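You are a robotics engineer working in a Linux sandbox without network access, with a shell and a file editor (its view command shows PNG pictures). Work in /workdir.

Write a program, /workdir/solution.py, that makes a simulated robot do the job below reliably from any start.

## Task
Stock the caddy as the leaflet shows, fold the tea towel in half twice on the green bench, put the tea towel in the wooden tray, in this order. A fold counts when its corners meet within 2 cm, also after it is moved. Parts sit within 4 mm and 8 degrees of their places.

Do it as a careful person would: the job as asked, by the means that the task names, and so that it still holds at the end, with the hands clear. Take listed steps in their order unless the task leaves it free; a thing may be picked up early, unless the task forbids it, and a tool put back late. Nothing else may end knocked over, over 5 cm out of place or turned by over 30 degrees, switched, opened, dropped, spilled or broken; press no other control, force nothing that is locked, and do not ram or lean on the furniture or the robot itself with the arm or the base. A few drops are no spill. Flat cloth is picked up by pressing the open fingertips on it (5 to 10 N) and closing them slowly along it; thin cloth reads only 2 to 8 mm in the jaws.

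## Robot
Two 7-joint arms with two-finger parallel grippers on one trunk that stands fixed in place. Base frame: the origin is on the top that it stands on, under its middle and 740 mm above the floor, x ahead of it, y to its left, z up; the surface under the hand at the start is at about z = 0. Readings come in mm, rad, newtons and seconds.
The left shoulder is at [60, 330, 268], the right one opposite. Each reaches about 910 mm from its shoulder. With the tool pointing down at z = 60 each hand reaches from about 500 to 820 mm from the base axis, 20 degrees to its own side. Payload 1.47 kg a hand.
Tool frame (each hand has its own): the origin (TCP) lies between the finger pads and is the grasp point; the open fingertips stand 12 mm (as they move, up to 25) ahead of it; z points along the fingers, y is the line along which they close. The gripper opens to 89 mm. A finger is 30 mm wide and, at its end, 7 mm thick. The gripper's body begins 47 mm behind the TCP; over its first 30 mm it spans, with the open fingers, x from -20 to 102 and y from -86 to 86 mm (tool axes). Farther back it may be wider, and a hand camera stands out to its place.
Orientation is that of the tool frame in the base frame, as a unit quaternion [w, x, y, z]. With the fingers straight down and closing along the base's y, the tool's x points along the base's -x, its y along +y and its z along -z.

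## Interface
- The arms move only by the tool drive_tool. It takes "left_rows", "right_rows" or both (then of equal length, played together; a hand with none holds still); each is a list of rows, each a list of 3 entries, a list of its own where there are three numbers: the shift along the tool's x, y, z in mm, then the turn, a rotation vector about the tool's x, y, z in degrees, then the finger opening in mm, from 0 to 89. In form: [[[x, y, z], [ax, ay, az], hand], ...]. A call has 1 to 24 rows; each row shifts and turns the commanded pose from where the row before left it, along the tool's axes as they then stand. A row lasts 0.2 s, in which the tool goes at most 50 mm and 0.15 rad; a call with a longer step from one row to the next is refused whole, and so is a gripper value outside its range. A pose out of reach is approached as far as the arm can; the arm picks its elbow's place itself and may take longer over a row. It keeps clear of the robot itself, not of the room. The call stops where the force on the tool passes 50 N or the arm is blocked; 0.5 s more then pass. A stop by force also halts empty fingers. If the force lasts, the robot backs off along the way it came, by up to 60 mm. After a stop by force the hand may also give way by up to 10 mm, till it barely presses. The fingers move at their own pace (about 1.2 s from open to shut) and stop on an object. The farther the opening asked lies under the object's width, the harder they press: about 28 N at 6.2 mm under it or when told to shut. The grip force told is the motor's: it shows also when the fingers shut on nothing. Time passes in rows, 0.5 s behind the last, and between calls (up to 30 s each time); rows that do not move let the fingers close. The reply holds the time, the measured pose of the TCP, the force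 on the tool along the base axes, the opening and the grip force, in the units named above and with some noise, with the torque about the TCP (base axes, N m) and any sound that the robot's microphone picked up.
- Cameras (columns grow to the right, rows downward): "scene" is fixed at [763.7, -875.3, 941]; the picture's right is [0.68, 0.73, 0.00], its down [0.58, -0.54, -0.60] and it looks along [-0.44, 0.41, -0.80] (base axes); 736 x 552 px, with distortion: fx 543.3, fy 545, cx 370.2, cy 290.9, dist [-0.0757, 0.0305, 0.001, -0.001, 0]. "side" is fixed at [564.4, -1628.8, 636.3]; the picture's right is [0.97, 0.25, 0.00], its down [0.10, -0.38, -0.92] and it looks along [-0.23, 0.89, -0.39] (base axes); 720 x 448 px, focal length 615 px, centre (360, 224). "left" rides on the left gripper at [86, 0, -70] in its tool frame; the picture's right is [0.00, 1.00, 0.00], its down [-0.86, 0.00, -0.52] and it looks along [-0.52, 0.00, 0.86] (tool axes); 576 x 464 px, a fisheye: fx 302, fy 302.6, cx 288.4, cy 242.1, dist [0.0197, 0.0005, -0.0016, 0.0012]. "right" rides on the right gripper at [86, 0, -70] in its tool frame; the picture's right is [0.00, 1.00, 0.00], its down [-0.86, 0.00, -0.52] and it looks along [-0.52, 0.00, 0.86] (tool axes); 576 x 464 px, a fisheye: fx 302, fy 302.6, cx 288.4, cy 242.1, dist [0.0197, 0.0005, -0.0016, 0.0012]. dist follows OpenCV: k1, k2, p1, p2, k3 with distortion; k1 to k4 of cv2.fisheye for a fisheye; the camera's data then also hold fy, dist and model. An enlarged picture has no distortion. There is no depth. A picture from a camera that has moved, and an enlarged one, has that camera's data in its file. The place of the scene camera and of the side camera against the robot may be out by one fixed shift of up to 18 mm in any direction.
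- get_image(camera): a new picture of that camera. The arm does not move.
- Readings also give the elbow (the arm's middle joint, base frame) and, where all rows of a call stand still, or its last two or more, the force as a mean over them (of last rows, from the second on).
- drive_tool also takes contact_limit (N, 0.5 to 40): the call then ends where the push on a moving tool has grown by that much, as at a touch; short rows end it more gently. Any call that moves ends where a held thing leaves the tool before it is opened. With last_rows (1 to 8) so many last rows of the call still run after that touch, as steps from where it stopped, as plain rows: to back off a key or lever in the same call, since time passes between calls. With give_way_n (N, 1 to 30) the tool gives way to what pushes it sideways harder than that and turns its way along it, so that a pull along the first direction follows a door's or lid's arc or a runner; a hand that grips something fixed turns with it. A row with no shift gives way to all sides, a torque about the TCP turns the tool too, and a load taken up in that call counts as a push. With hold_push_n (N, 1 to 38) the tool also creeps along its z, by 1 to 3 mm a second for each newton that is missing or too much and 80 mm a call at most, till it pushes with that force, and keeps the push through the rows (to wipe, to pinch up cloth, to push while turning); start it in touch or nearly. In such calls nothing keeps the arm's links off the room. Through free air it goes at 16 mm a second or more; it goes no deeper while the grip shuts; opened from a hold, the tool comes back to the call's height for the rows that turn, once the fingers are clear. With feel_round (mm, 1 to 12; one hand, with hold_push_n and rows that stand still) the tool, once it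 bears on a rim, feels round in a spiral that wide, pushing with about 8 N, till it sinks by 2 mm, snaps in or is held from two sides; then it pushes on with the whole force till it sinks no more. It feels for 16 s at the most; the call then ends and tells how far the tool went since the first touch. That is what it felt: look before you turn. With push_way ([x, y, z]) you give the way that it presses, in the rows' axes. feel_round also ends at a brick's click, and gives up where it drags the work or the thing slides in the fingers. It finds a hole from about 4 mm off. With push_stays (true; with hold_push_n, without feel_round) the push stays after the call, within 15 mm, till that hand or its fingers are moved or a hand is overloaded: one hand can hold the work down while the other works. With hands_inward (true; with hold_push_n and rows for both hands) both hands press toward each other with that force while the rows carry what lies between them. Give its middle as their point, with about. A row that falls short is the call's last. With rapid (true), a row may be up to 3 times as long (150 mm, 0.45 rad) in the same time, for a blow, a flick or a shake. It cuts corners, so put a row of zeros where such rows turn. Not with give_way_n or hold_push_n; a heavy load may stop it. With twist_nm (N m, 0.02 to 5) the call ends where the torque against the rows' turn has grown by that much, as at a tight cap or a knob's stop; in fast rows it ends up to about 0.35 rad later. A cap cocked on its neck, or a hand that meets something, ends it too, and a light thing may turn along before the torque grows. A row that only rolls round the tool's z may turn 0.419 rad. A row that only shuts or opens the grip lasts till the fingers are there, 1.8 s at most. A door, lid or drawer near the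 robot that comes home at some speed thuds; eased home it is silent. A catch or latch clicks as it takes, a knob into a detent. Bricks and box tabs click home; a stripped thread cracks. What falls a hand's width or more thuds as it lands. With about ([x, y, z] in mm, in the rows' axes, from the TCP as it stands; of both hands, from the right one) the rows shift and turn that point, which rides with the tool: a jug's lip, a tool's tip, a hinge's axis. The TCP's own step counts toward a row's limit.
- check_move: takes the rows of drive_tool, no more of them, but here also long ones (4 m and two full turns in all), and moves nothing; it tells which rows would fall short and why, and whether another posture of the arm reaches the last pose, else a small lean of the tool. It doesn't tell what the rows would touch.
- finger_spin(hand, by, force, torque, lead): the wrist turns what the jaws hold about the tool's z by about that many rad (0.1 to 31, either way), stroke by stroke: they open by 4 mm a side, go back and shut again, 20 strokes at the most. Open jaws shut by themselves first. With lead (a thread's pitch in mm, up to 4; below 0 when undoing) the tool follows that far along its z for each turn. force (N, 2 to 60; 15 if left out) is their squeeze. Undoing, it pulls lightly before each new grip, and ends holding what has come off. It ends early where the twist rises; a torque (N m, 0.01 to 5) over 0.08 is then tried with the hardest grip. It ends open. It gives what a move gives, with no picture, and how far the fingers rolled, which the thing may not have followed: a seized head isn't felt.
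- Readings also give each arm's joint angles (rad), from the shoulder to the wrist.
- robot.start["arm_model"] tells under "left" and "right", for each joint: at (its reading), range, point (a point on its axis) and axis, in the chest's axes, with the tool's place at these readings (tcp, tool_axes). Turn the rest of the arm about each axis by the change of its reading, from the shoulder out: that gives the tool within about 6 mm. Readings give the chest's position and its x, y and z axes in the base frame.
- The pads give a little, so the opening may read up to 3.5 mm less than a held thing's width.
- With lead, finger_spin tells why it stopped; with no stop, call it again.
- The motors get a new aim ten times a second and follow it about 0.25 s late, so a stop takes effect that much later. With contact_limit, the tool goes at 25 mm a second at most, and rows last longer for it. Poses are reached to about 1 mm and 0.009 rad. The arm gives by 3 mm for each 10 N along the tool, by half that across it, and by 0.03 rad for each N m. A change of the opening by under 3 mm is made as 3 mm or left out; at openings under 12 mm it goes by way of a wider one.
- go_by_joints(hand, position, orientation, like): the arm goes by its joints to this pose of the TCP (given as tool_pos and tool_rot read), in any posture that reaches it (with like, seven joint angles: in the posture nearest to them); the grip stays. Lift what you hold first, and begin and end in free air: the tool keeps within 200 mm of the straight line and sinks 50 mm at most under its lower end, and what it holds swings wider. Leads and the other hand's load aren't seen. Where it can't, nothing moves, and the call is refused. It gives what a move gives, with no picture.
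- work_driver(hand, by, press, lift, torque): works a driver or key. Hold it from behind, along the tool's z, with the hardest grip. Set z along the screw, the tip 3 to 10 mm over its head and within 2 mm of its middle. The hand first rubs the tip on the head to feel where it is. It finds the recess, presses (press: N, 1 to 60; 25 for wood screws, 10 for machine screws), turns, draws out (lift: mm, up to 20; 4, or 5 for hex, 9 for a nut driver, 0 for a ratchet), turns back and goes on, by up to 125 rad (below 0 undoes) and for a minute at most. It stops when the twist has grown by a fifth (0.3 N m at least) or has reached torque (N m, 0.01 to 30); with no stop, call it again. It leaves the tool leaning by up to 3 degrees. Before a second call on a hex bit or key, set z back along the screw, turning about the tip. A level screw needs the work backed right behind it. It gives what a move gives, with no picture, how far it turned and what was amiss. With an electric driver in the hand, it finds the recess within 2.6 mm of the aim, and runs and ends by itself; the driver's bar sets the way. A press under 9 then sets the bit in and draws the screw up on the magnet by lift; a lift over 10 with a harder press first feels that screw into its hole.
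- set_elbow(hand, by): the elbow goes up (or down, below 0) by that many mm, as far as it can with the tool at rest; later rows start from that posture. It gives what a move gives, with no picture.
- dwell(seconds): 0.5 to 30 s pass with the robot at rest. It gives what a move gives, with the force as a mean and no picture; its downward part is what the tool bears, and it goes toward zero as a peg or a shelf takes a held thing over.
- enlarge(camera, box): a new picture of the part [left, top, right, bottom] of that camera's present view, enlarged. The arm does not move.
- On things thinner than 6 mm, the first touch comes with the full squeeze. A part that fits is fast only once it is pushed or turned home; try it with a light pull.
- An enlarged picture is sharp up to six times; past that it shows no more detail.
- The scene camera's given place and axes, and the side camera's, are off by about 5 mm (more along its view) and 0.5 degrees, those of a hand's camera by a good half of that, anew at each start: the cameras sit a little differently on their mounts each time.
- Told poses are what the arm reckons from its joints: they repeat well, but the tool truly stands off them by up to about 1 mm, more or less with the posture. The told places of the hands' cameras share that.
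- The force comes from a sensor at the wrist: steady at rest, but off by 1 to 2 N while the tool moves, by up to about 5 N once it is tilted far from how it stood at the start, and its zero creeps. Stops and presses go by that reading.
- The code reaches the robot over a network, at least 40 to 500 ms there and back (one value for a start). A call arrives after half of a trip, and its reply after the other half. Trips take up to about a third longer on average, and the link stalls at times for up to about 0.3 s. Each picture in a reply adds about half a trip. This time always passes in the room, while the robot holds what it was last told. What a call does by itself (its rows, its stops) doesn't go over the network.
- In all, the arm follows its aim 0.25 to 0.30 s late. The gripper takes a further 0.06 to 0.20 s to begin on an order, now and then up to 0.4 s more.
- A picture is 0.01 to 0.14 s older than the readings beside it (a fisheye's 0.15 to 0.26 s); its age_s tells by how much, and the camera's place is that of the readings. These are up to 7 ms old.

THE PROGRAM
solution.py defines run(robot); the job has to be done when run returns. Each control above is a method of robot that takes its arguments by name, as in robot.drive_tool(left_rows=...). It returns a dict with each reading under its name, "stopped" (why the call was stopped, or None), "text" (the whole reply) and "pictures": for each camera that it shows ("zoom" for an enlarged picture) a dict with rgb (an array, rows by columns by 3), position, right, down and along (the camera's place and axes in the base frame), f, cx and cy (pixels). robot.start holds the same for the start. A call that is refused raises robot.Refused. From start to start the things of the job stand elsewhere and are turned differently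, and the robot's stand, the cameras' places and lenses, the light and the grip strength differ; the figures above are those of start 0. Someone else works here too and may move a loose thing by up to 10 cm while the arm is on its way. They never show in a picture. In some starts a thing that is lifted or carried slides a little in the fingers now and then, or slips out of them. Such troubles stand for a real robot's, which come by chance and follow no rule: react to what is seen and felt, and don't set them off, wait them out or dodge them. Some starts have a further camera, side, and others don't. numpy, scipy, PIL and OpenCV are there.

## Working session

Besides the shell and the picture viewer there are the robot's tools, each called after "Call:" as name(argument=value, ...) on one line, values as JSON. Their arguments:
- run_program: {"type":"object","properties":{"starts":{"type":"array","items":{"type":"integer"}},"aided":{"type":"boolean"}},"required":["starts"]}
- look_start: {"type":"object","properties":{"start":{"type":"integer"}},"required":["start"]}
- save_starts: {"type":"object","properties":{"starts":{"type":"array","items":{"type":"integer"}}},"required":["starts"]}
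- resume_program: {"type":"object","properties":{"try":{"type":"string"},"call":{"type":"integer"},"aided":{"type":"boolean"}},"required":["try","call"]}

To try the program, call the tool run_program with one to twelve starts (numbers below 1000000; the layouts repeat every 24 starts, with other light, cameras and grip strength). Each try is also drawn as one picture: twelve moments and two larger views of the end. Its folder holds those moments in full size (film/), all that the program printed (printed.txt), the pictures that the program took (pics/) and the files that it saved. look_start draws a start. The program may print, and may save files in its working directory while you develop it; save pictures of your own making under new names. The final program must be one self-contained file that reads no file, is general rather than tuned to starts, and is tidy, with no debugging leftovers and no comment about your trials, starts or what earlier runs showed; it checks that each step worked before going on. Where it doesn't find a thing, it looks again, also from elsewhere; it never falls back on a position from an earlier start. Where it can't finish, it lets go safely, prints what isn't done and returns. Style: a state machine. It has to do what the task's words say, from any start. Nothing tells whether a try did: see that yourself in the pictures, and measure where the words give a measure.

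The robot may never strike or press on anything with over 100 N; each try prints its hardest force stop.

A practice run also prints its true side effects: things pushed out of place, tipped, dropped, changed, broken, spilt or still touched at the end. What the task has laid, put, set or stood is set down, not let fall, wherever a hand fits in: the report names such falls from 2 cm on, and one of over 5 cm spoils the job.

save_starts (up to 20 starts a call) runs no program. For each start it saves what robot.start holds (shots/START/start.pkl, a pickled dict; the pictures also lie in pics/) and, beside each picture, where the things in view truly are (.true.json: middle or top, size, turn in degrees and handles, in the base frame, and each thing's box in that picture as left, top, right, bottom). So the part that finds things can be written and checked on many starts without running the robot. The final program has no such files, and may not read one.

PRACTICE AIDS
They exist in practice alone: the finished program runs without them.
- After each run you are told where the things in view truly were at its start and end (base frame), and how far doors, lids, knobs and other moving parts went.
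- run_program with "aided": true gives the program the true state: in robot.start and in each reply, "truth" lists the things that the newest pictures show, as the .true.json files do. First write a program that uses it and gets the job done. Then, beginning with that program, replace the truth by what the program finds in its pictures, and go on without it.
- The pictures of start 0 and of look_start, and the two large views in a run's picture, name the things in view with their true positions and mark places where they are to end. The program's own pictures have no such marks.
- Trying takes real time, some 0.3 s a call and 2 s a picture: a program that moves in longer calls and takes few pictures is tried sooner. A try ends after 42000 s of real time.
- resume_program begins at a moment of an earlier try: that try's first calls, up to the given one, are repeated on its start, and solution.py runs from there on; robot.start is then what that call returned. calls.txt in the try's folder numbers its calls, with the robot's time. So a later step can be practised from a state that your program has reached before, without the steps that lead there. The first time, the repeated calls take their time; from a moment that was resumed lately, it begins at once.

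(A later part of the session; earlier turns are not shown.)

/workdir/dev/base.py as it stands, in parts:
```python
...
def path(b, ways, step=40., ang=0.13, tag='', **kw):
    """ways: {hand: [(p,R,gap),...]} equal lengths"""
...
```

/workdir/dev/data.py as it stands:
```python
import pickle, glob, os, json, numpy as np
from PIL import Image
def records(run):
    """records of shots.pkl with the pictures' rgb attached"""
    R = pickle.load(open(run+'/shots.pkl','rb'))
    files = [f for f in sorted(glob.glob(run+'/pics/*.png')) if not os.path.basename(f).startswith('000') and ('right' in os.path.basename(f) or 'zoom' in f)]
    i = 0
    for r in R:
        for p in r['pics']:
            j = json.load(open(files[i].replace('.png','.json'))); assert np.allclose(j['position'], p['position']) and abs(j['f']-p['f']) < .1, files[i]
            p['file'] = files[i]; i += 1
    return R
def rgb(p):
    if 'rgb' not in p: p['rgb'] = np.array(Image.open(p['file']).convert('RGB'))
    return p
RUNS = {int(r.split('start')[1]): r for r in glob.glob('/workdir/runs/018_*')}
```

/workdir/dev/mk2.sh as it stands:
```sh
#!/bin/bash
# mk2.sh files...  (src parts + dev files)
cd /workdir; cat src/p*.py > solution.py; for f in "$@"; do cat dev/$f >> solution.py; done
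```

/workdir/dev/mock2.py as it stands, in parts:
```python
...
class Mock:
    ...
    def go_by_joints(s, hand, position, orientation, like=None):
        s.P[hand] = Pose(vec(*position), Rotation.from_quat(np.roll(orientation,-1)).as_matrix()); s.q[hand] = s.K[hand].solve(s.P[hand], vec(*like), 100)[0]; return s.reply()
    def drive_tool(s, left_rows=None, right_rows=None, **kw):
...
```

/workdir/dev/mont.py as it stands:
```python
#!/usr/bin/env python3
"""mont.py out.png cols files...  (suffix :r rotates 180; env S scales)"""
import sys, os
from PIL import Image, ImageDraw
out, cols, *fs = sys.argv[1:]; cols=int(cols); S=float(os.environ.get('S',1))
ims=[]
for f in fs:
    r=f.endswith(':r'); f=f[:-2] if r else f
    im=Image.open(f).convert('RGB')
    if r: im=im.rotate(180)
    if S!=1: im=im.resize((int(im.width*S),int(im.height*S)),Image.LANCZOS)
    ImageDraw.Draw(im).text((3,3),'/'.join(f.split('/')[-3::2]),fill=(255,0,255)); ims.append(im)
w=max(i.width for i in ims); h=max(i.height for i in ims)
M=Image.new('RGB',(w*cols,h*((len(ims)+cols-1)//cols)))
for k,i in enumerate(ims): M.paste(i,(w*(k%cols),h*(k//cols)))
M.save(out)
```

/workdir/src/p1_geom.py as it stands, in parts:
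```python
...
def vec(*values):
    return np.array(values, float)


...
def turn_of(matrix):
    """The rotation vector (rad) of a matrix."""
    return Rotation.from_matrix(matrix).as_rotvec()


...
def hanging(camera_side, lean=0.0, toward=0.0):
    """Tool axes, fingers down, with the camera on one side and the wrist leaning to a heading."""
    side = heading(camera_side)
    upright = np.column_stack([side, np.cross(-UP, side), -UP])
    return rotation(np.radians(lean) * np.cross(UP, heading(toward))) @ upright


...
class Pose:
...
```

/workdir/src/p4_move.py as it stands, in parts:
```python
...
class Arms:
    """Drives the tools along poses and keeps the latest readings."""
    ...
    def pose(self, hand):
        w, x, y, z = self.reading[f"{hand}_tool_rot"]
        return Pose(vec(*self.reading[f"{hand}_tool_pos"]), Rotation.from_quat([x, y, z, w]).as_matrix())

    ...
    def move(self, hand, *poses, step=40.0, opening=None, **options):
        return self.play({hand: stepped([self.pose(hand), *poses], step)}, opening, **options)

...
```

```bash
cd /workdir && cat > tmp/ls.py <<'E'
import sys; sys.path.insert(0,'/workdir/dev')
from data import *
for k in sorted(RUNS):
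    R=records(RUNS[k]); print(k, ' '.join(r['tag'][0]+r['tag'][-1]+':'+os.path.basename(r['pics'][0]['file'])[:3] for r in R))
R=records(RUNS[1]); print(R[0]['pics']); print(R[0]['truth'])
E
python3 tmp/ls.py; ls runs/018_start1/pics | head -30
```

```text
1 vw:003 vw:007 vw:010 he:016 pe:019 hd:026 hr:030 he:041 pe:043 hd:051 hr:055 he:066 pe:069 hd:076 hr:080 he:091 pe:093 hd:100 hr:103 he:115 pe:117 hd:124 hr:127 he:141 pe:143 hd:150 hr:153 he:165 pe:167 hd:173 hr:177 he:187
4 vw:003 vw:007 vw:010 he:016 pe:019 hd:026 hr:030 he:041 pe:043 hd:050 hr:054 he:071 pe:073 hd:080 hr:085 he:097 pe:100 hd:107 hr:110 he:120 pe:123 hd:129 hr:133 he:143 pe:145 hd:152 hr:155 he:166 pe:168 hd:175 hr:178 he:188
5 vw:003 vw:007 vw:010 he:016 pe:019 hd:026 hr:030 he:041 pe:044 hd:051 hr:055 he:065 pe:068 hd:075 hr:079 he:095 pe:098 hd:105 hr:108 he:126 pe:129 hd:135 hr:139 he:149 pe:151 hd:158 hr:161 he:172 pe:174 hd:181 hr:185 he:194
6 vw:003 vw:007 vw:010 he:016 pe:019 hd:026 hr:030 he:041 pe:043 hd:051 hr:055 he:066 pe:069 hd:076 hr:079 he:091 pe:093 hd:100 hr:103 he:121 pe:124 hd:130 hr:134 he:144 pe:146 hd:153 hr:156 he:168 pe:170 hd:176 hr:180 he:190
7 vw:003 vw:007 vw:010 he:017 pe:019 hd:027 hr:031 he:042 pe:045 hd:052 hr:056 he:067 pe:070 hd:077 hr:081 he:092 pe:095 hd:102 hr:105 he:124 pe:126 hd:133 hr:136 he:148 pe:150 hd:157 hr:160 he:178 pe:180 hd:187 hr:190 he:200
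9 vw:003 vw:007 vw:010 he:017 pe:020 hd:027 hr:031 he:049 pe:052 hd:059 hr:063 he:076 pe:079 hd:086 hr:090 he:102 pe:104 hd:111 hr:115 he:125 pe:128 hd:134 hr:138 lt:142
10 vw:003 vw:007 vw:010 he:017 pe:019 hd:027 hr:031 he:042 pe:045 hd:052 hr:056 he:068 pe:071 hd:078 hr:082 he:093 pe:095 hd:102 hr:106 he:122 pe:124 hd:131 hr:134 lt:138
13 vw:003 vw:007 vw:010 he:016 pe:020 hd:027 hr:031 he:042 pe:045 hd:052 hr:056 he:072 he:075 pe:077 hd:084 hr:088 he:099 pe:102 hd:109 hr:112 he:122 pe:125 hd:131 hr:135 lt:139
15 vw:003 vw:007 vw:010 he:016 pe:019 hd:026 hr:030 he:041 pe:044 hd:051 hr:055 he:076 pe:079 hd:086 hr:089 he:101 pe:103 md:111 he:113 pe:116 hd:122 hr:126 he:145 pe:148 hd:154 hr:158 he:166 pe:169 hd:175 hr:178 he:189 pe:192 hd:198 hr:201 he:211
16 vw:003 vw:007 vw:010 he:016 pe:019 hd:026 hr:030 he:047 pe:049 hd:056 hr:060
19 vw:003 vw:007 vw:011 he:017 pe:019 hd:027 hr:031 he:049 pe:052 hd:059 hr:063 he:076 pe:079 hd:086 hr:090 he:104 pe:107 hd:114 hr:117 he:128 pe:130 hd:137 hr:141 he:151 pe:153 hd:160 hr:164 he:175 pe:177 hd:184 hr:187 he:197
20 vw:003 vw:007 vw:010 he:016 pe:019 hd:027 hr:031 he:048 pe:051 hd:058 hr:062 he:073 pe:075 hd:082 hr:086 he:100 pe:102 hd:109 hr:113 he:124 pe:127 hd:133 hr:137 he:146 pe:148 hd:155 hr:158 he:174 pe:176 hd:182 hr:186 he:205
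[{'position': array([ 124.2, -690.9,  390.1]), 'right': array([-7.e-04,  1.e+00, -5.e-04]), 'down': array([8.565e-01, 8.000e-04, 5.163e-01]), 'along': array([ 5.163e-01, -1.000e-04, -8.564e-01]), 'f': 302.0, 'cx': 288.4, 'cy': 242.1, 'fy': 302.6, 'dist': array([ 0.0197,  0.0005, -0.0016,  0.0012]), 'model': 'fisheye', 'age_s': 0.187, 'file': '/workdir/runs/018_start1/pics/003_right.png'}, {'position': array([ 124.1, -690.9,  390.1]), 'right': array([-6.e-04,  1.e+00, -6.e-04]), 'down': array([8.563e-01, 8.000e-04, 5.165e-01]), 'along': array([ 5.165e-01, -1.000e-04, -8.563e-01]), 'f': 525.4, 'cx': 216.1, 'cy': 588.2, 'age_s': 0.2, 'file': '/workdir/runs/018_start1/pics/004_zoom.png'}]
[{'name': 'paint caddy', 'centre': [147.0, -657.0, 23.0], 'size': [240.0, 112.0, 45.0], 'yaw': 92.0, 'tilt': 0, 'foot_top_z': [0.0, 45.0]}, {'name': 'rinsing beaker', 'centre': [303.0, -824.0, 35.0], 'size': [50.0, 50.0, 70.0], 'yaw': 66.0, 'tilt': 0, 'foot_top_z': [0.0, 70.0]}, {'name': 'purple paint bottle', 'centre': [423.0, -820.0, 50.0], 'size': [33.0, 33.0, 100.0], 'yaw': -157.0, 'tilt': 0, 'foot_top_z': [0.0, 100.0]}, {'name': 'orange paint bottle', 'centre': [456.0, -681.0, 50.0], 'size': [33.0, 33.0, 100.0], 'yaw': -160.0, 'tilt': 0, 'foot_top_z': [0.0, 100.0]}, {'name': 'black paint bottle', 'centre': [254.0, -734.0, 50.0], 'size': [33.0, 33.0, 100.0], 'yaw': -140.0, 'tilt': 0, 'foot_top_z': [0.0, 100.0]}, {'name': 'stubby brush', 'centre': [398.0, -617.0, 22.0], 'size': [12.0, 12.0, 150.0], 'yaw': 79.0, 'tilt': 90, 'foot_top_z': [16.0, 28.0]}, {'name': 'stubby brush', 'centre': [406.0, -576.0, 22.0], 'size': [12.0, 12.0, 150.0], 'yaw': 79.0, 'tilt': 90, 'foot_top_z': [16.0, 28.0]}, {'name': 'stubby brush', 'centre': [414.0, -534.0, 22.0], 'size': [12.0, 12.0, 150.0], 'yaw': 79.0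, 'tilt': 90, 'foot_top_z': [16.0, 28.0]}, {'name': 'tea towel', 'centre': [300.0, -306.0, 1.0], 'corners': [[166.0, -119.0, 1.0], [157.0, -482.0, 1.0], [441.0, -484.0, 1.0], [449.0, -121.0, 1.0]], 'top_z': 3.0, 'own_corners': [[449.0, -121.0, 1.0], [166.0, -119.0, 1.0], [157.0, -482.0, 1.0], [441.0, -484.0, 1.0]], 'lies_open': 1.0}, {'name': 'green bench', 'top': [170.0, -280.0, 0.0], 'size': [1480.0, 680.0], 'yaw': 90.0}, {'name': 'towel tray', 'top': [320.0, 10.0, 5.0], 'size': [180.0, 220.0], 'yaw': 90.0}, {'name': 'leaflet', 'centre': [-40.0, -644.0, 133.0], 'size': [420.0, 193.0, 265.0], 'yaw': 94.0, 'tilt': 0, 'foot_top_z': [0.0, 265.0]}, {'name': 'wooden tray', 'centre': [320.0, 10.0, 15.0], 'size': [190.0, 230.0, 30.0], 'yaw': 90.0, 'tilt': 0, 'foot_top_z': [0.0, 30.0]}, {'name': 'brush rest', 'centre': [416.0, -578.0, 12.0], 'size': [116.0, 70.0, 23.0], 'yaw': 79.0, 'tilt': 0, 'foot_top_z': [0.0, 23.0]}]
000_left.json
000_left.png
000_right.json
000_right.png
000_scene.json
000_scene.png
000_side.json
000_side.png
003_right.json
003_right.png
004_zoom.json
004_zoom.png
007_right.json
007_right.png
008_zoom.json
008_zoom.png
010_right.json
010_right.png
011_zoom.json
011_zoom.png
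012_zoom.json
012_zoom.png
016_right.json
016_right.png
019_right.json
019_right.png
020_zoom.json
020_zoom.png
026_right.json
026_right.png
```

```bash
cd /workdir && r=runs/018_start1/pics; S=0.85 python3 dev/mont.py tmp/a.png 4 $r/003_right.png $r/007_right.png $r/010_right.png $r/016_right.png $r/011_zoom.png $r/012_zoom.png $r/019_right.png $r/020_zoom.png $r/026_right.png $r/027_zoom.png $r/030_right.png $r/031_zoom.png
```

```text
(no output)
```

View /workdir/tmp/a.png

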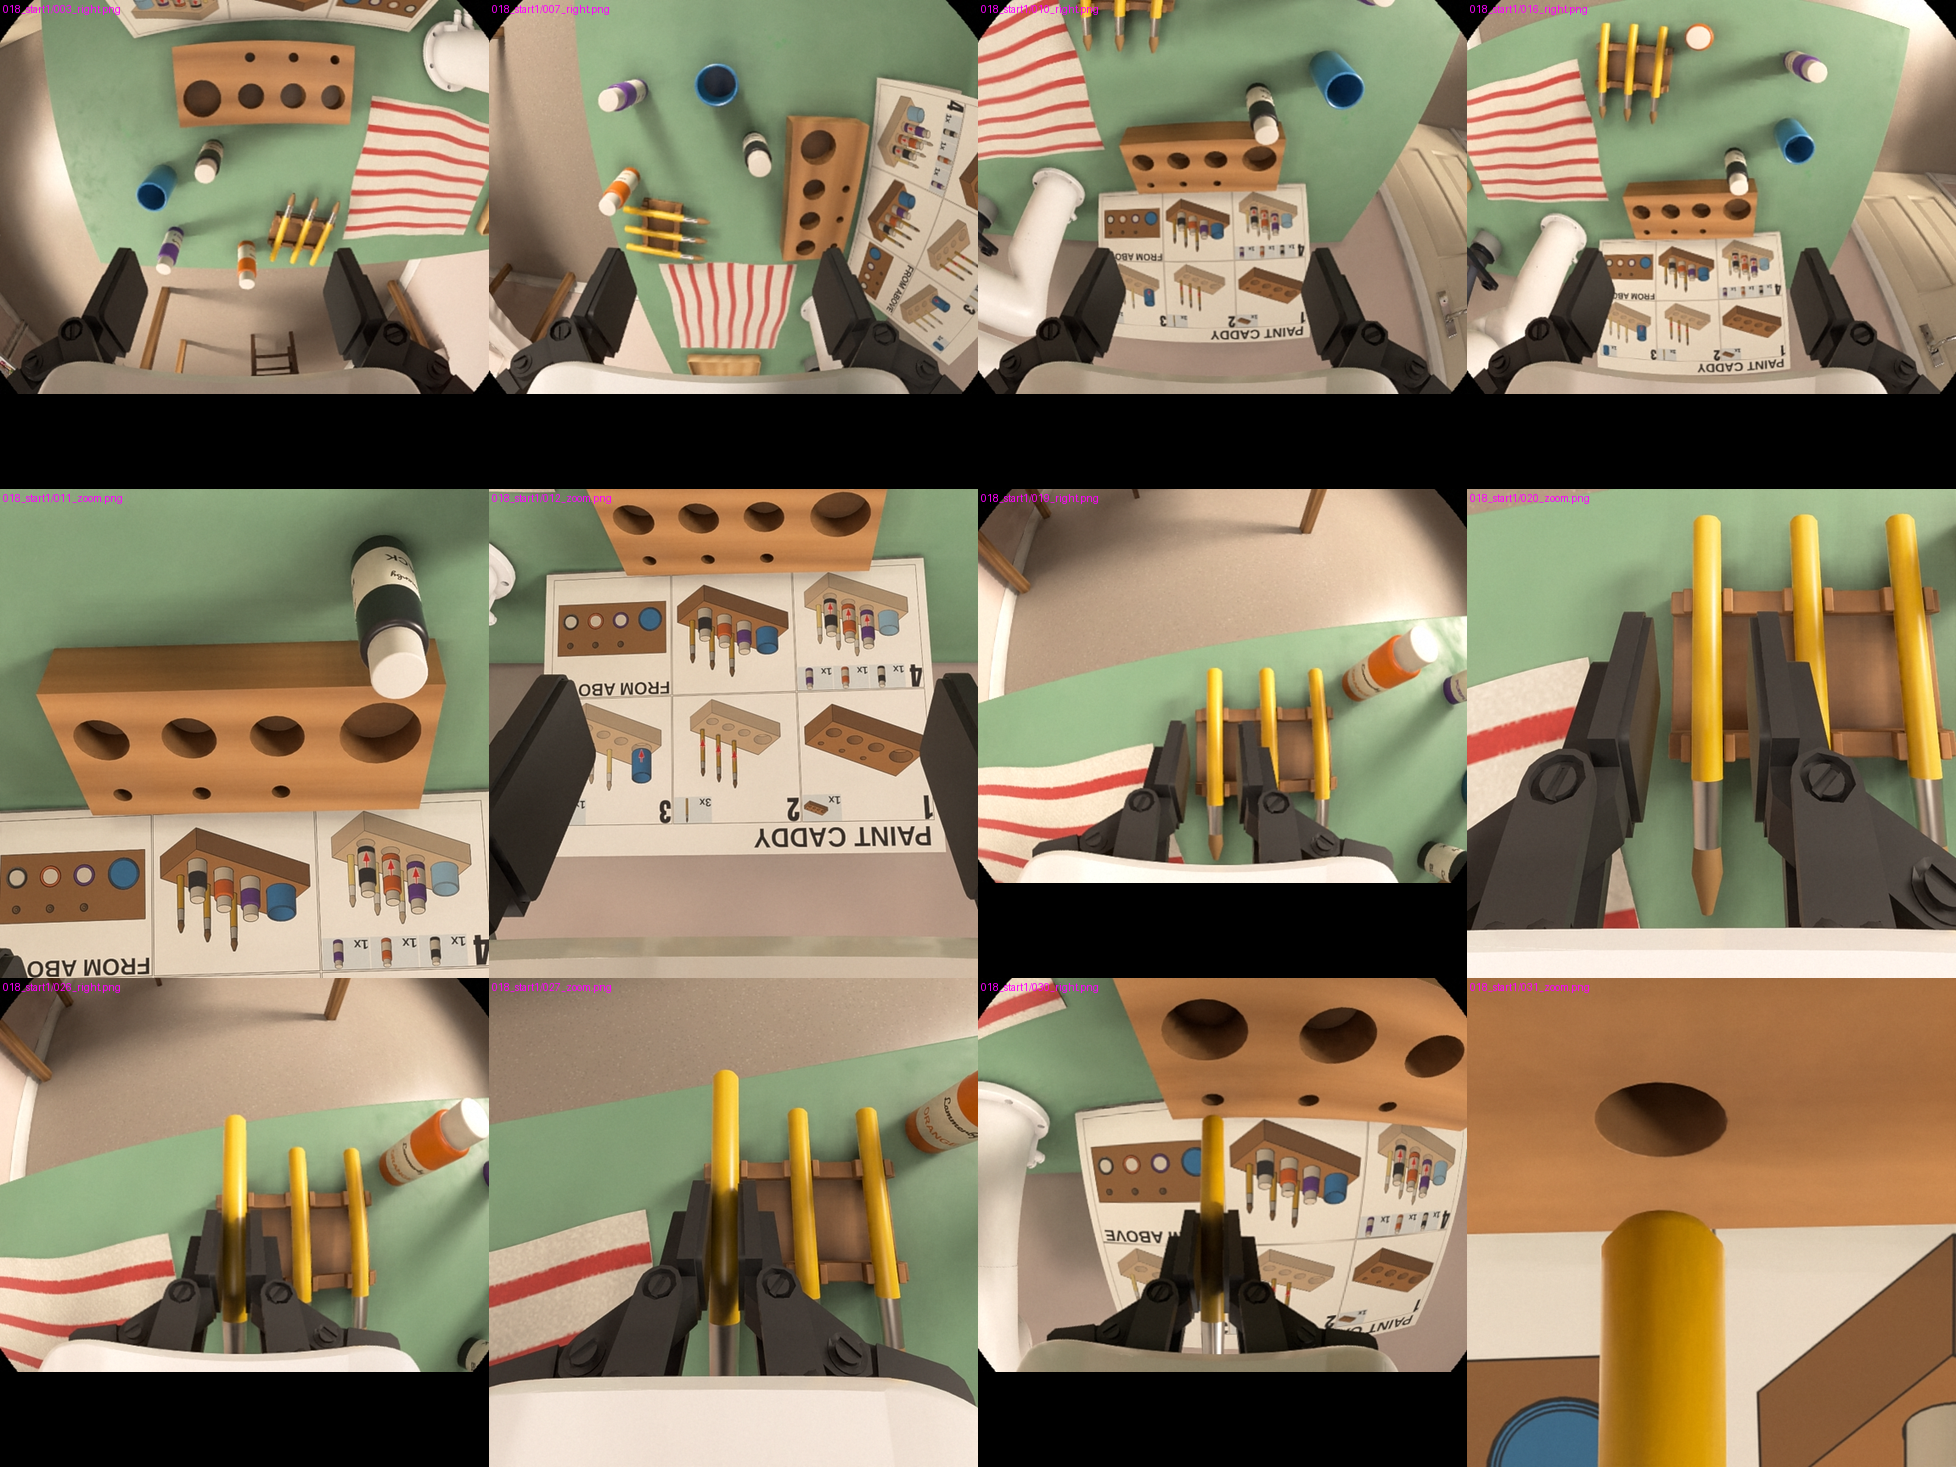

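```bash
cd /workdir && r=runs/018_start1/pics; S=0.8 python3 dev/mont.py tmp/a.png 4 $r/094_zoom.png $r/101_zoom.png $r/103_right.png $r/104_zoom.png $r/118_zoom.png $r/125_zoom.png $r/127_right.png $r/128_zoom.png $r/168_zoom.png $r/174_zoom.png $r/177_right.png $r/178_zoom.png
```

```text
(no output)
```

View /workdir/tmp/a.png

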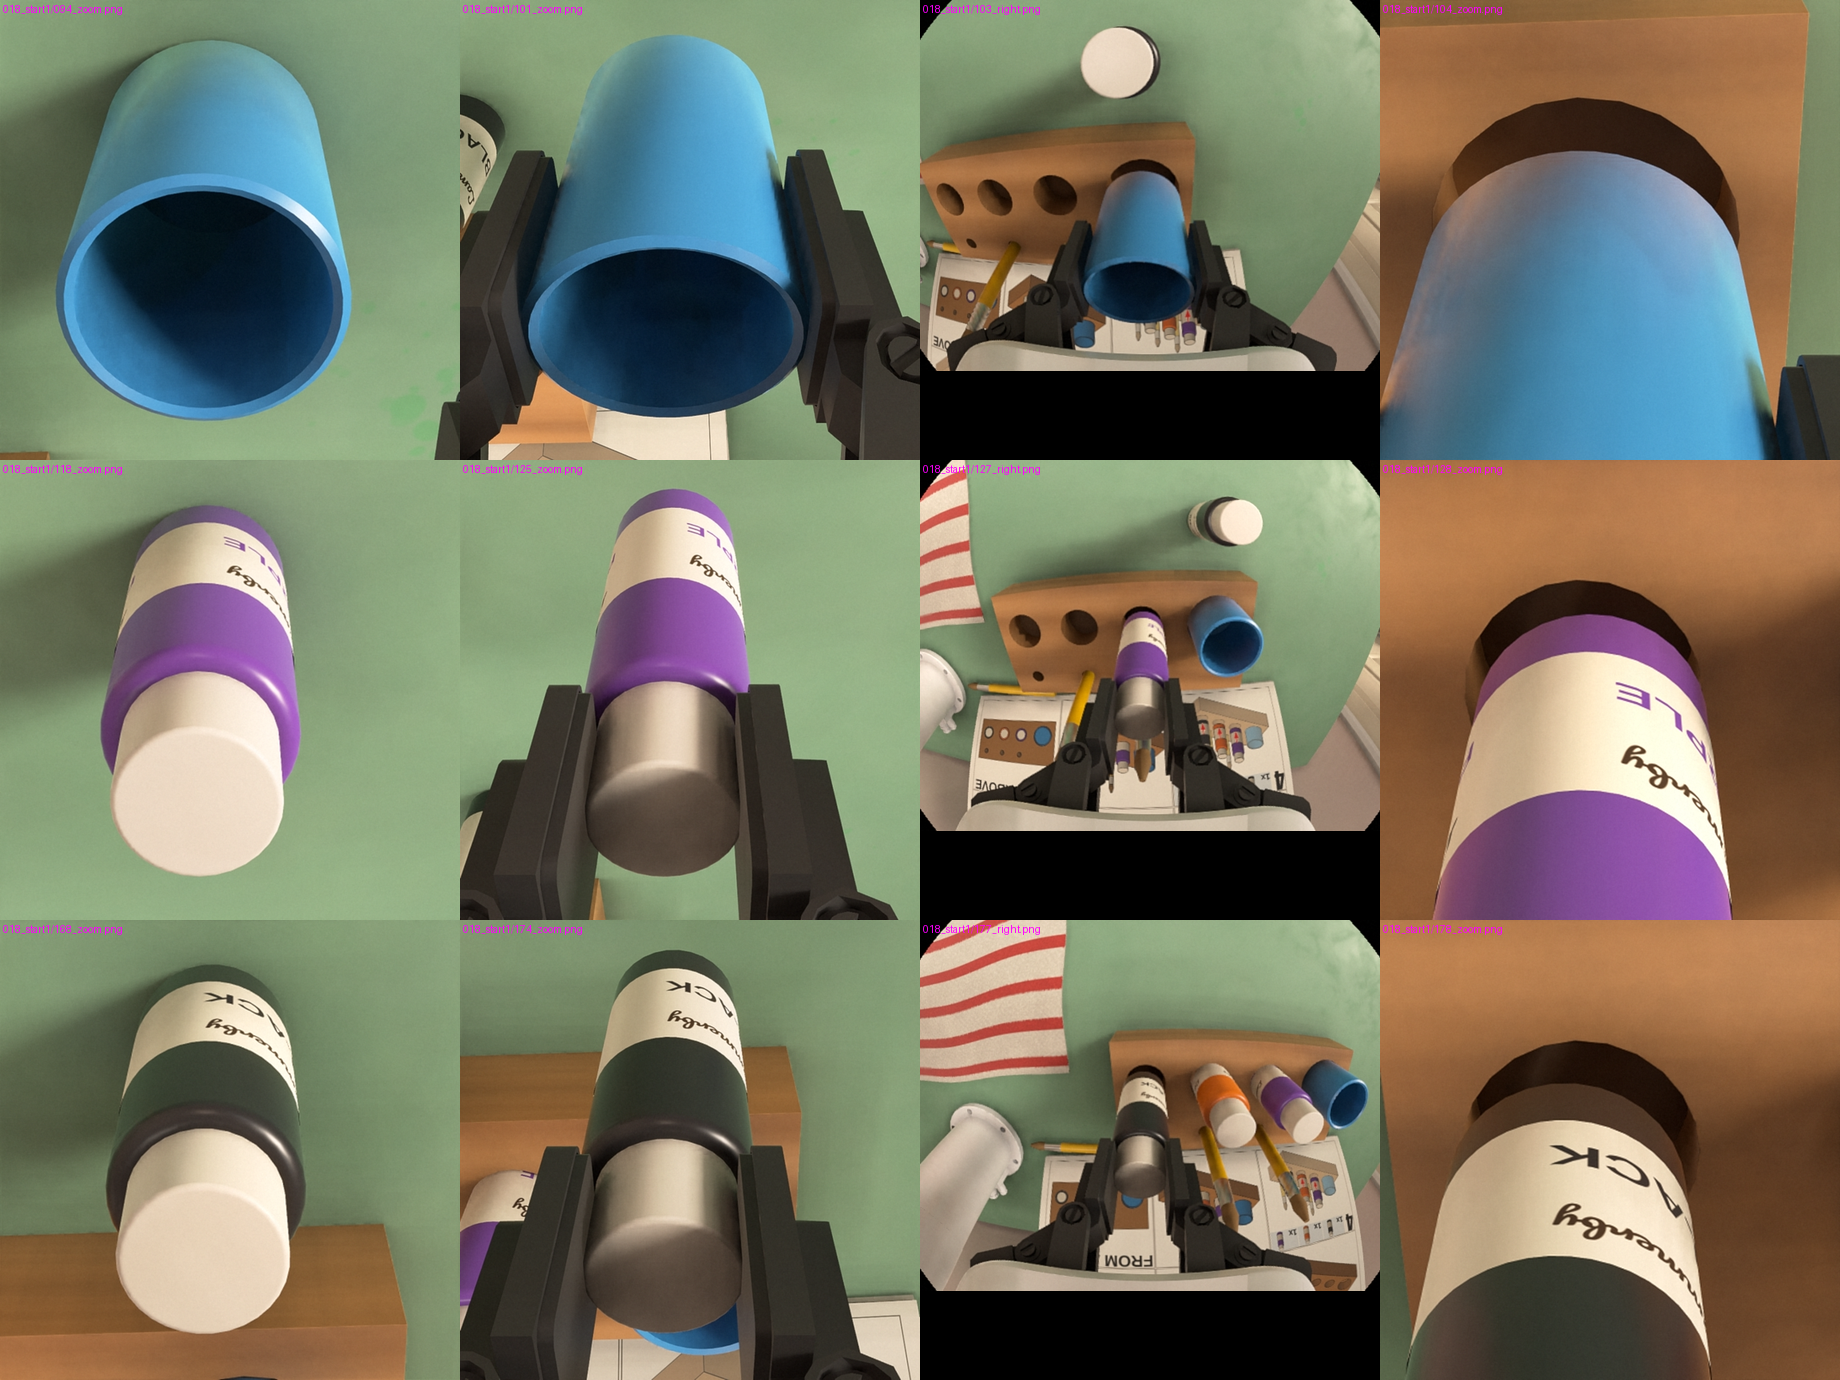

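```bash
cd /workdir && cat > dev/mot.py <<'E'

def log(*a):
    with open('log.txt', 'a') as f: print(*a, file=f)
def run(robot):
    A = Arms(robot); H = 'right'
    A.move('left', Pose(vec(540, 90, 270), hanging(180)))
    A.move(H, Pose(vec(210, -690, 320), hanging(180)), Pose(vec(290, -760, 300), hanging(-90)), Pose(vec(320, -680, 290), hanging(0, 22, 0)), Pose(vec(370, -690, 340), hanging(0, 8, 0)))
    home = Pose(vec(370, -690, 340), hanging(0, 8, 0))
    A.reading = robot.go_by_joints(hand=H, position=home.p.tolist(), orientation=np.roll(Rotation.from_matrix(home.R).as_quat(), 1).tolist(), like=[0.42, 0.65, -1.7, 1.6, 0.51, 1.67, -1.28])
    G = Pose(vec(200, -680, 200), hanging(0)); A.move(H, G)
    def d(tag, rows, **k):
        A.reading = robot.drive_tool(right_rows=[[list(map(float, s)), [0, 0, 0], 89] for s in rows], **k); P = A.pose(H)
        log(tag, A.reading['clock'], (P.p-G.p).round(1).tolist(), np.degrees(turn_of(P.R@G.R.T)).round(2).tolist(), A.reading['right_wrist_force'])
    for i in range(4): d('zero', [(0, 0, 0)])
    for i in range(6): d('x+.3', [(.3, 0, 0)])
    for i in range(6): d('x-.3', [(-.3, 0, 0)])
    for i in range(4): d('y+.5', [(0, .5, 0), (0, 0, 0)])
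    for i in range(4): d('y-.5', [(0, -.5, 0), (0, 0, 0)])
    for i in range(8): d('z+2', [(0, 0, 1), (0, 0, 1)])
    for i in range(8): d('z+2 c', [(0, 0, 1), (0, 0, 1)], contact_limit=3)
    for i in range(3): d('z+10 c', [(0, 0, 1)]*10, contact_limit=3); d('z-10', [(0, 0, -5)]*2)
    for i in range(3): d('z-30', [(0, 0, -30)]); d('z+30', [(0, 0, 10)]*3); d('zero', [(0, 0, 0)]*3)
E
dev/mk2.sh mot.py
```

```text
(no output)
```

Call:
run_program(starts=[2], aided=true)

```text
start 2: the program ran to its end; ended at 73 s after 60 calls; force stops 0; side effects: none; picture: runs/019_start2/film.png
truly, at the start (base frame, mm): paint caddy middle [162.0, -681.0, 23.0], turned 90.0 degrees; rinsing beaker middle [330.0, -733.0, 35.0], turned 93.0 degrees; purple paint bottle middle [425.0, -835.0, 50.0], turned 171.0 degrees; orange paint bottle middle [474.0, -712.0, 50.0], turned -174.0 degrees; black paint bottle middle [265.0, -722.0, 50.0], turned -157.0 degrees; stubby brush middle [402.0, -619.0, 22.0], turned 110.0 degrees; stubby brush middle [388.0, -580.0, 22.0], turned 110.0 degrees; stubby brush middle [374.0, -540.0, 22.0], turned 110.0 degrees; tea towel middle [300.0, -306.0, 1.0], its own corners [[449.0, -121.0, 1.0], [166.0, -119.0, 1.0], [157.0, -482.0, 1.0], [440.0, -485.0, 1.0]], 100% lying open; green bench top [170.0, -280.0, 0.0], turned 90.0 degrees; towel tray top [320.0, 10.0, 5.0], turned 90.0 degrees; leaflet middle [-25.0, -631.0, 133.0], turned 86.0 degrees; wooden tray middle [320.0, 10.0, 15.0], turned 90.0 degrees; brush rest middle [397.0, -577.0, 12.0], turned 110.0 degrees
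truly, at the end (base frame, mm): paint caddy middle [162.0, -681.0, 23.0], turned 90.0 degrees; rinsing beaker middle [330.0, -733.0, 35.0], turned 93.0 degrees; purple paint bottle middle [425.0, -835.0, 50.0], turned 171.0 degrees; orange paint bottle middle [474.0, -712.0, 50.0], turned -174.0 degrees; black paint bottle middle [265.0, -722.0, 50.0], turned -157.0 degrees; stubby brush middle [402.0, -619.0, 22.0], turned 110.0 degrees; stubby brush middle [388.0, -580.0, 22.0], turned 110.0 degrees; stubby brush middle [374.0, -540.0, 22.0], turned 110.0 degrees; tea towel middle [300.0, -306.0, 1.0], its own corners [[449.0, -121.0, 1.0], [166.0, -119.0, 1.0], [157.0, -482.0, 1.0], [440.0, -485.0, 1.0]], 100% lying open; green bench top [170.0, -280.0, 0.0], turned 90.0 degrees; towel tray top [320.0, 10.0, 5.0], turned 90.0 degrees; leaflet middle [-25.0, -631.0, 133.0], turned 86.0 degrees; brush rest middle [397.0, -577.0, 12.0], turned 110.0 degrees; wooden tray middle [320.0, 10.0, 15.0], turned 90.0 degrees
```

```bash
cd /workdir && cat runs/019*/log.txt
```

```text
zero 17.5 [-0.5, 1.0, -0.1] [0.0, 0.23, -0.34] [0.2, 0.1, 0.1]
zero 18.3 [-0.5, 1.0, -0.1] [0.0, 0.23, -0.34] [0.2, 0.1, 0.2]
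zero 19.0 [-0.5, 1.0, -0.1] [0.0, 0.23, -0.34] [0.2, 0.2, 0.1]
zero 19.8 [-0.5, 1.0, -0.1] [0.0, 0.23, -0.34] [0.4, 0.1, 0.2]
x+.3 20.6 [-0.5, 1.0, -0.1] [0.0, 0.23, -0.34] [0.3, 0.1, 0.2]
x+.3 21.4 [-0.5, 1.0, -0.1] [0.0, 0.23, -0.34] [0.2, 0.1, 0.1]
x+.3 22.2 [-0.5, 1.0, -0.1] [0.0, 0.23, -0.34] [0.3, 0.0, 0.1]
x+.3 23.0 [1.0, 0.4, -0.1] [0.0, 0.23, -0.34] [0.2, 0.2, 0.2]
x+.3 23.8 [0.9, 0.5, -0.1] [0.0, 0.23, -0.34] [0.4, 0.1, 0.3]
x+.3 24.6 [0.9, 0.5, -0.1] [0.0, 0.23, -0.34] [0.2, 0.1, 0.1]
x-.3 25.3 [1.0, 0.5, -0.1] [0.0, 0.23, -0.34] [0.4, 0.1, 0.3]
x-.3 26.1 [1.0, 0.5, -0.1] [0.0, 0.23, -0.34] [0.3, 0.1, 0.1]
x-.3 26.9 [0.9, 0.5, -0.1] [0.0, 0.23, -0.34] [0.3, 0.2, 0.2]
x-.3 27.7 [-0.4, 0.7, 0.0] [0.0, 0.23, -0.34] [0.3, 0.2, 0.0]
x-.3 28.5 [-0.3, 0.7, 0.0] [0.0, 0.23, -0.34] [0.2, 0.3, 0.1]
x-.3 29.3 [-0.3, 0.7, 0.0] [0.0, 0.23, -0.34] [0.3, 0.4, 0.0]
y+.5 30.3 [-0.3, 0.7, 0.0] [0.0, 0.23, -0.34] [0.3, 0.2, 0.0]
y+.5 31.2 [-0.9, -0.4, -0.2] [0.0, 0.23, -0.34] [0.3, 0.3, -0.1]
y+.5 32.2 [-0.8, -0.3, -0.3] [0.0, 0.23, -0.34] [0.4, 0.2, -0.1]
y+.5 33.2 [-0.2, -1.3, -0.3] [0.0, 0.23, -0.34] [0.4, 0.2, 0.1]
y-.5 34.2 [-0.3, -1.3, -0.3] [0.0, 0.23, -0.34] [0.4, 0.2, 0.0]
y-.5 35.2 [-1.0, -0.5, -0.3] [0.0, 0.23, -0.34] [0.4, -0.1, -0.1]
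y-.5 36.2 [-0.9, -0.5, -0.2] [0.0, 0.23, -0.34] [0.4, 0.1, 0.0]
y-.5 37.2 [-0.5, 0.9, -0.5] [0.0, 0.23, -0.34] [0.1, -0.1, -0.1]
z+2 38.1 [-0.5, 0.8, -2.7] [0.0, 0.23, -0.34] [0.2, 0.2, 0.2]
z+2 39.1 [-0.6, 0.8, -3.7] [0.0, 0.23, -0.34] [0.4, 0.0, 0.3]
z+2 40.1 [-0.4, 0.6, -6.1] [0.0, 0.23, -0.34] [0.4, 0.1, 0.2]
z+2 41.1 [-0.3, 0.4, -8.0] [0.0, 0.23, -0.34] [0.4, 0.2, 0.0]
z+2 42.1 [-0.6, 0.6, -10.2] [0.0, 0.23, -0.34] [0.3, 0.4, 0.1]
z+2 43.1 [-0.3, 0.8, -12.2] [0.0, 0.23, -0.34] [0.4, 0.0, 0.2]
z+2 44.1 [-0.3, 0.6, -14.7] [0.0, 0.23, -0.34] [0.4, 0.1, 0.1]
z+2 45.0 [-0.1, 0.7, -15.6] [0.0, 0.23, -0.34] [0.5, 0.1, -0.1]
z+2 c 46.0 [0.0, 0.8, -18.0] [0.0, 0.23, -0.34] [0.6, 0.0, 0.1]
z+2 c 47.0 [0.0, 0.7, -20.0] [0.0, 0.23, -0.34] [0.0, 0.2, 0.0]
z+2 c 48.0 [0.2, 0.2, -22.2] [0.0, 0.23, -0.34] [0.3, 0.0, 0.0]
z+2 c 49.0 [-0.6, 1.4, -24.4] [0.0, 0.23, -0.34] [0.4, -0.2, 0.0]
z+2 c 50.0 [-0.4, 1.2, -26.3] [0.0, 0.23, -0.34] [0.2, -0.2, -0.1]
z+2 c 51.0 [-0.2, 0.9, -27.8] [0.0, 0.23, -0.34] [0.5, -0.2, -0.2]
z+2 c 52.0 [-0.5, 0.5, -30.1] [0.0, 0.23, -0.34] [0.4, 0.0, -0.1]
z+2 c 52.9 [-0.5, 1.0, -32.5] [0.0, 0.23, -0.34] [0.5, -0.2, -0.3]
z+10 c 55.5 [-0.1, 0.7, -42.0] [0.0, 0.23, -0.34] [0.5, -0.1, 0.1]
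z-10 56.5 [-0.6, 0.9, -31.7] [-0.11, 0.23, -0.34] [0.5, 0.0, -0.1]
z+10 c 59.1 [-0.8, 0.9, -41.8] [0.0, 0.23, -0.34] [0.4, 0.0, -0.1]
z-10 60.1 [-1.0, 0.7, -32.2] [0.0, 0.23, -0.34] [0.6, -0.2, -0.1]
z+10 c 62.7 [-0.4, 0.9, -42.5] [0.0, 0.23, -0.34] [0.2, -0.2, 0.1]
z-10 63.6 [-1.0, 1.0, -32.0] [0.0, 0.23, -0.34] [0.4, 0.0, -0.3]
z-30 64.4 [-1.1, 0.9, -2.4] [-0.11, 0.23, -0.34] [0.4, -0.1, -0.2]
z+30 65.6 [-0.6, 0.9, -32.4] [0.11, 0.23, -0.34] [0.4, 0.0, -0.1]
zero 66.8 [-0.4, 0.8, -32.1] [0.0, 0.23, -0.34] [0.2, 0.0, -0.1]
z-30 67.6 [-0.2, 0.6, -1.7] [-0.11, 0.23, -0.34] [0.3, -0.2, -0.2]
z+30 68.8 [-0.3, 0.9, -32.7] [0.11, 0.23, -0.34] [0.3, 0.0, 0.0]
zero 70.0 [-0.2, 0.8, -32.3] [0.0, 0.23, -0.34] [0.2, 0.0, 0.1]
z-30 70.8 [-0.6, 0.7, -1.5] [-0.11, 0.23, -0.34] [0.5, -0.1, 0.0]
z+30 71.9 [-0.6, 0.7, -32.4] [0.11, 0.23, -0.34] [0.3, 0.0, 0.1]
zero 73.1 [-0.5, 0.6, -32.0] [0.0, 0.23, -0.34] [0.3, 0.2, 0.1]
```

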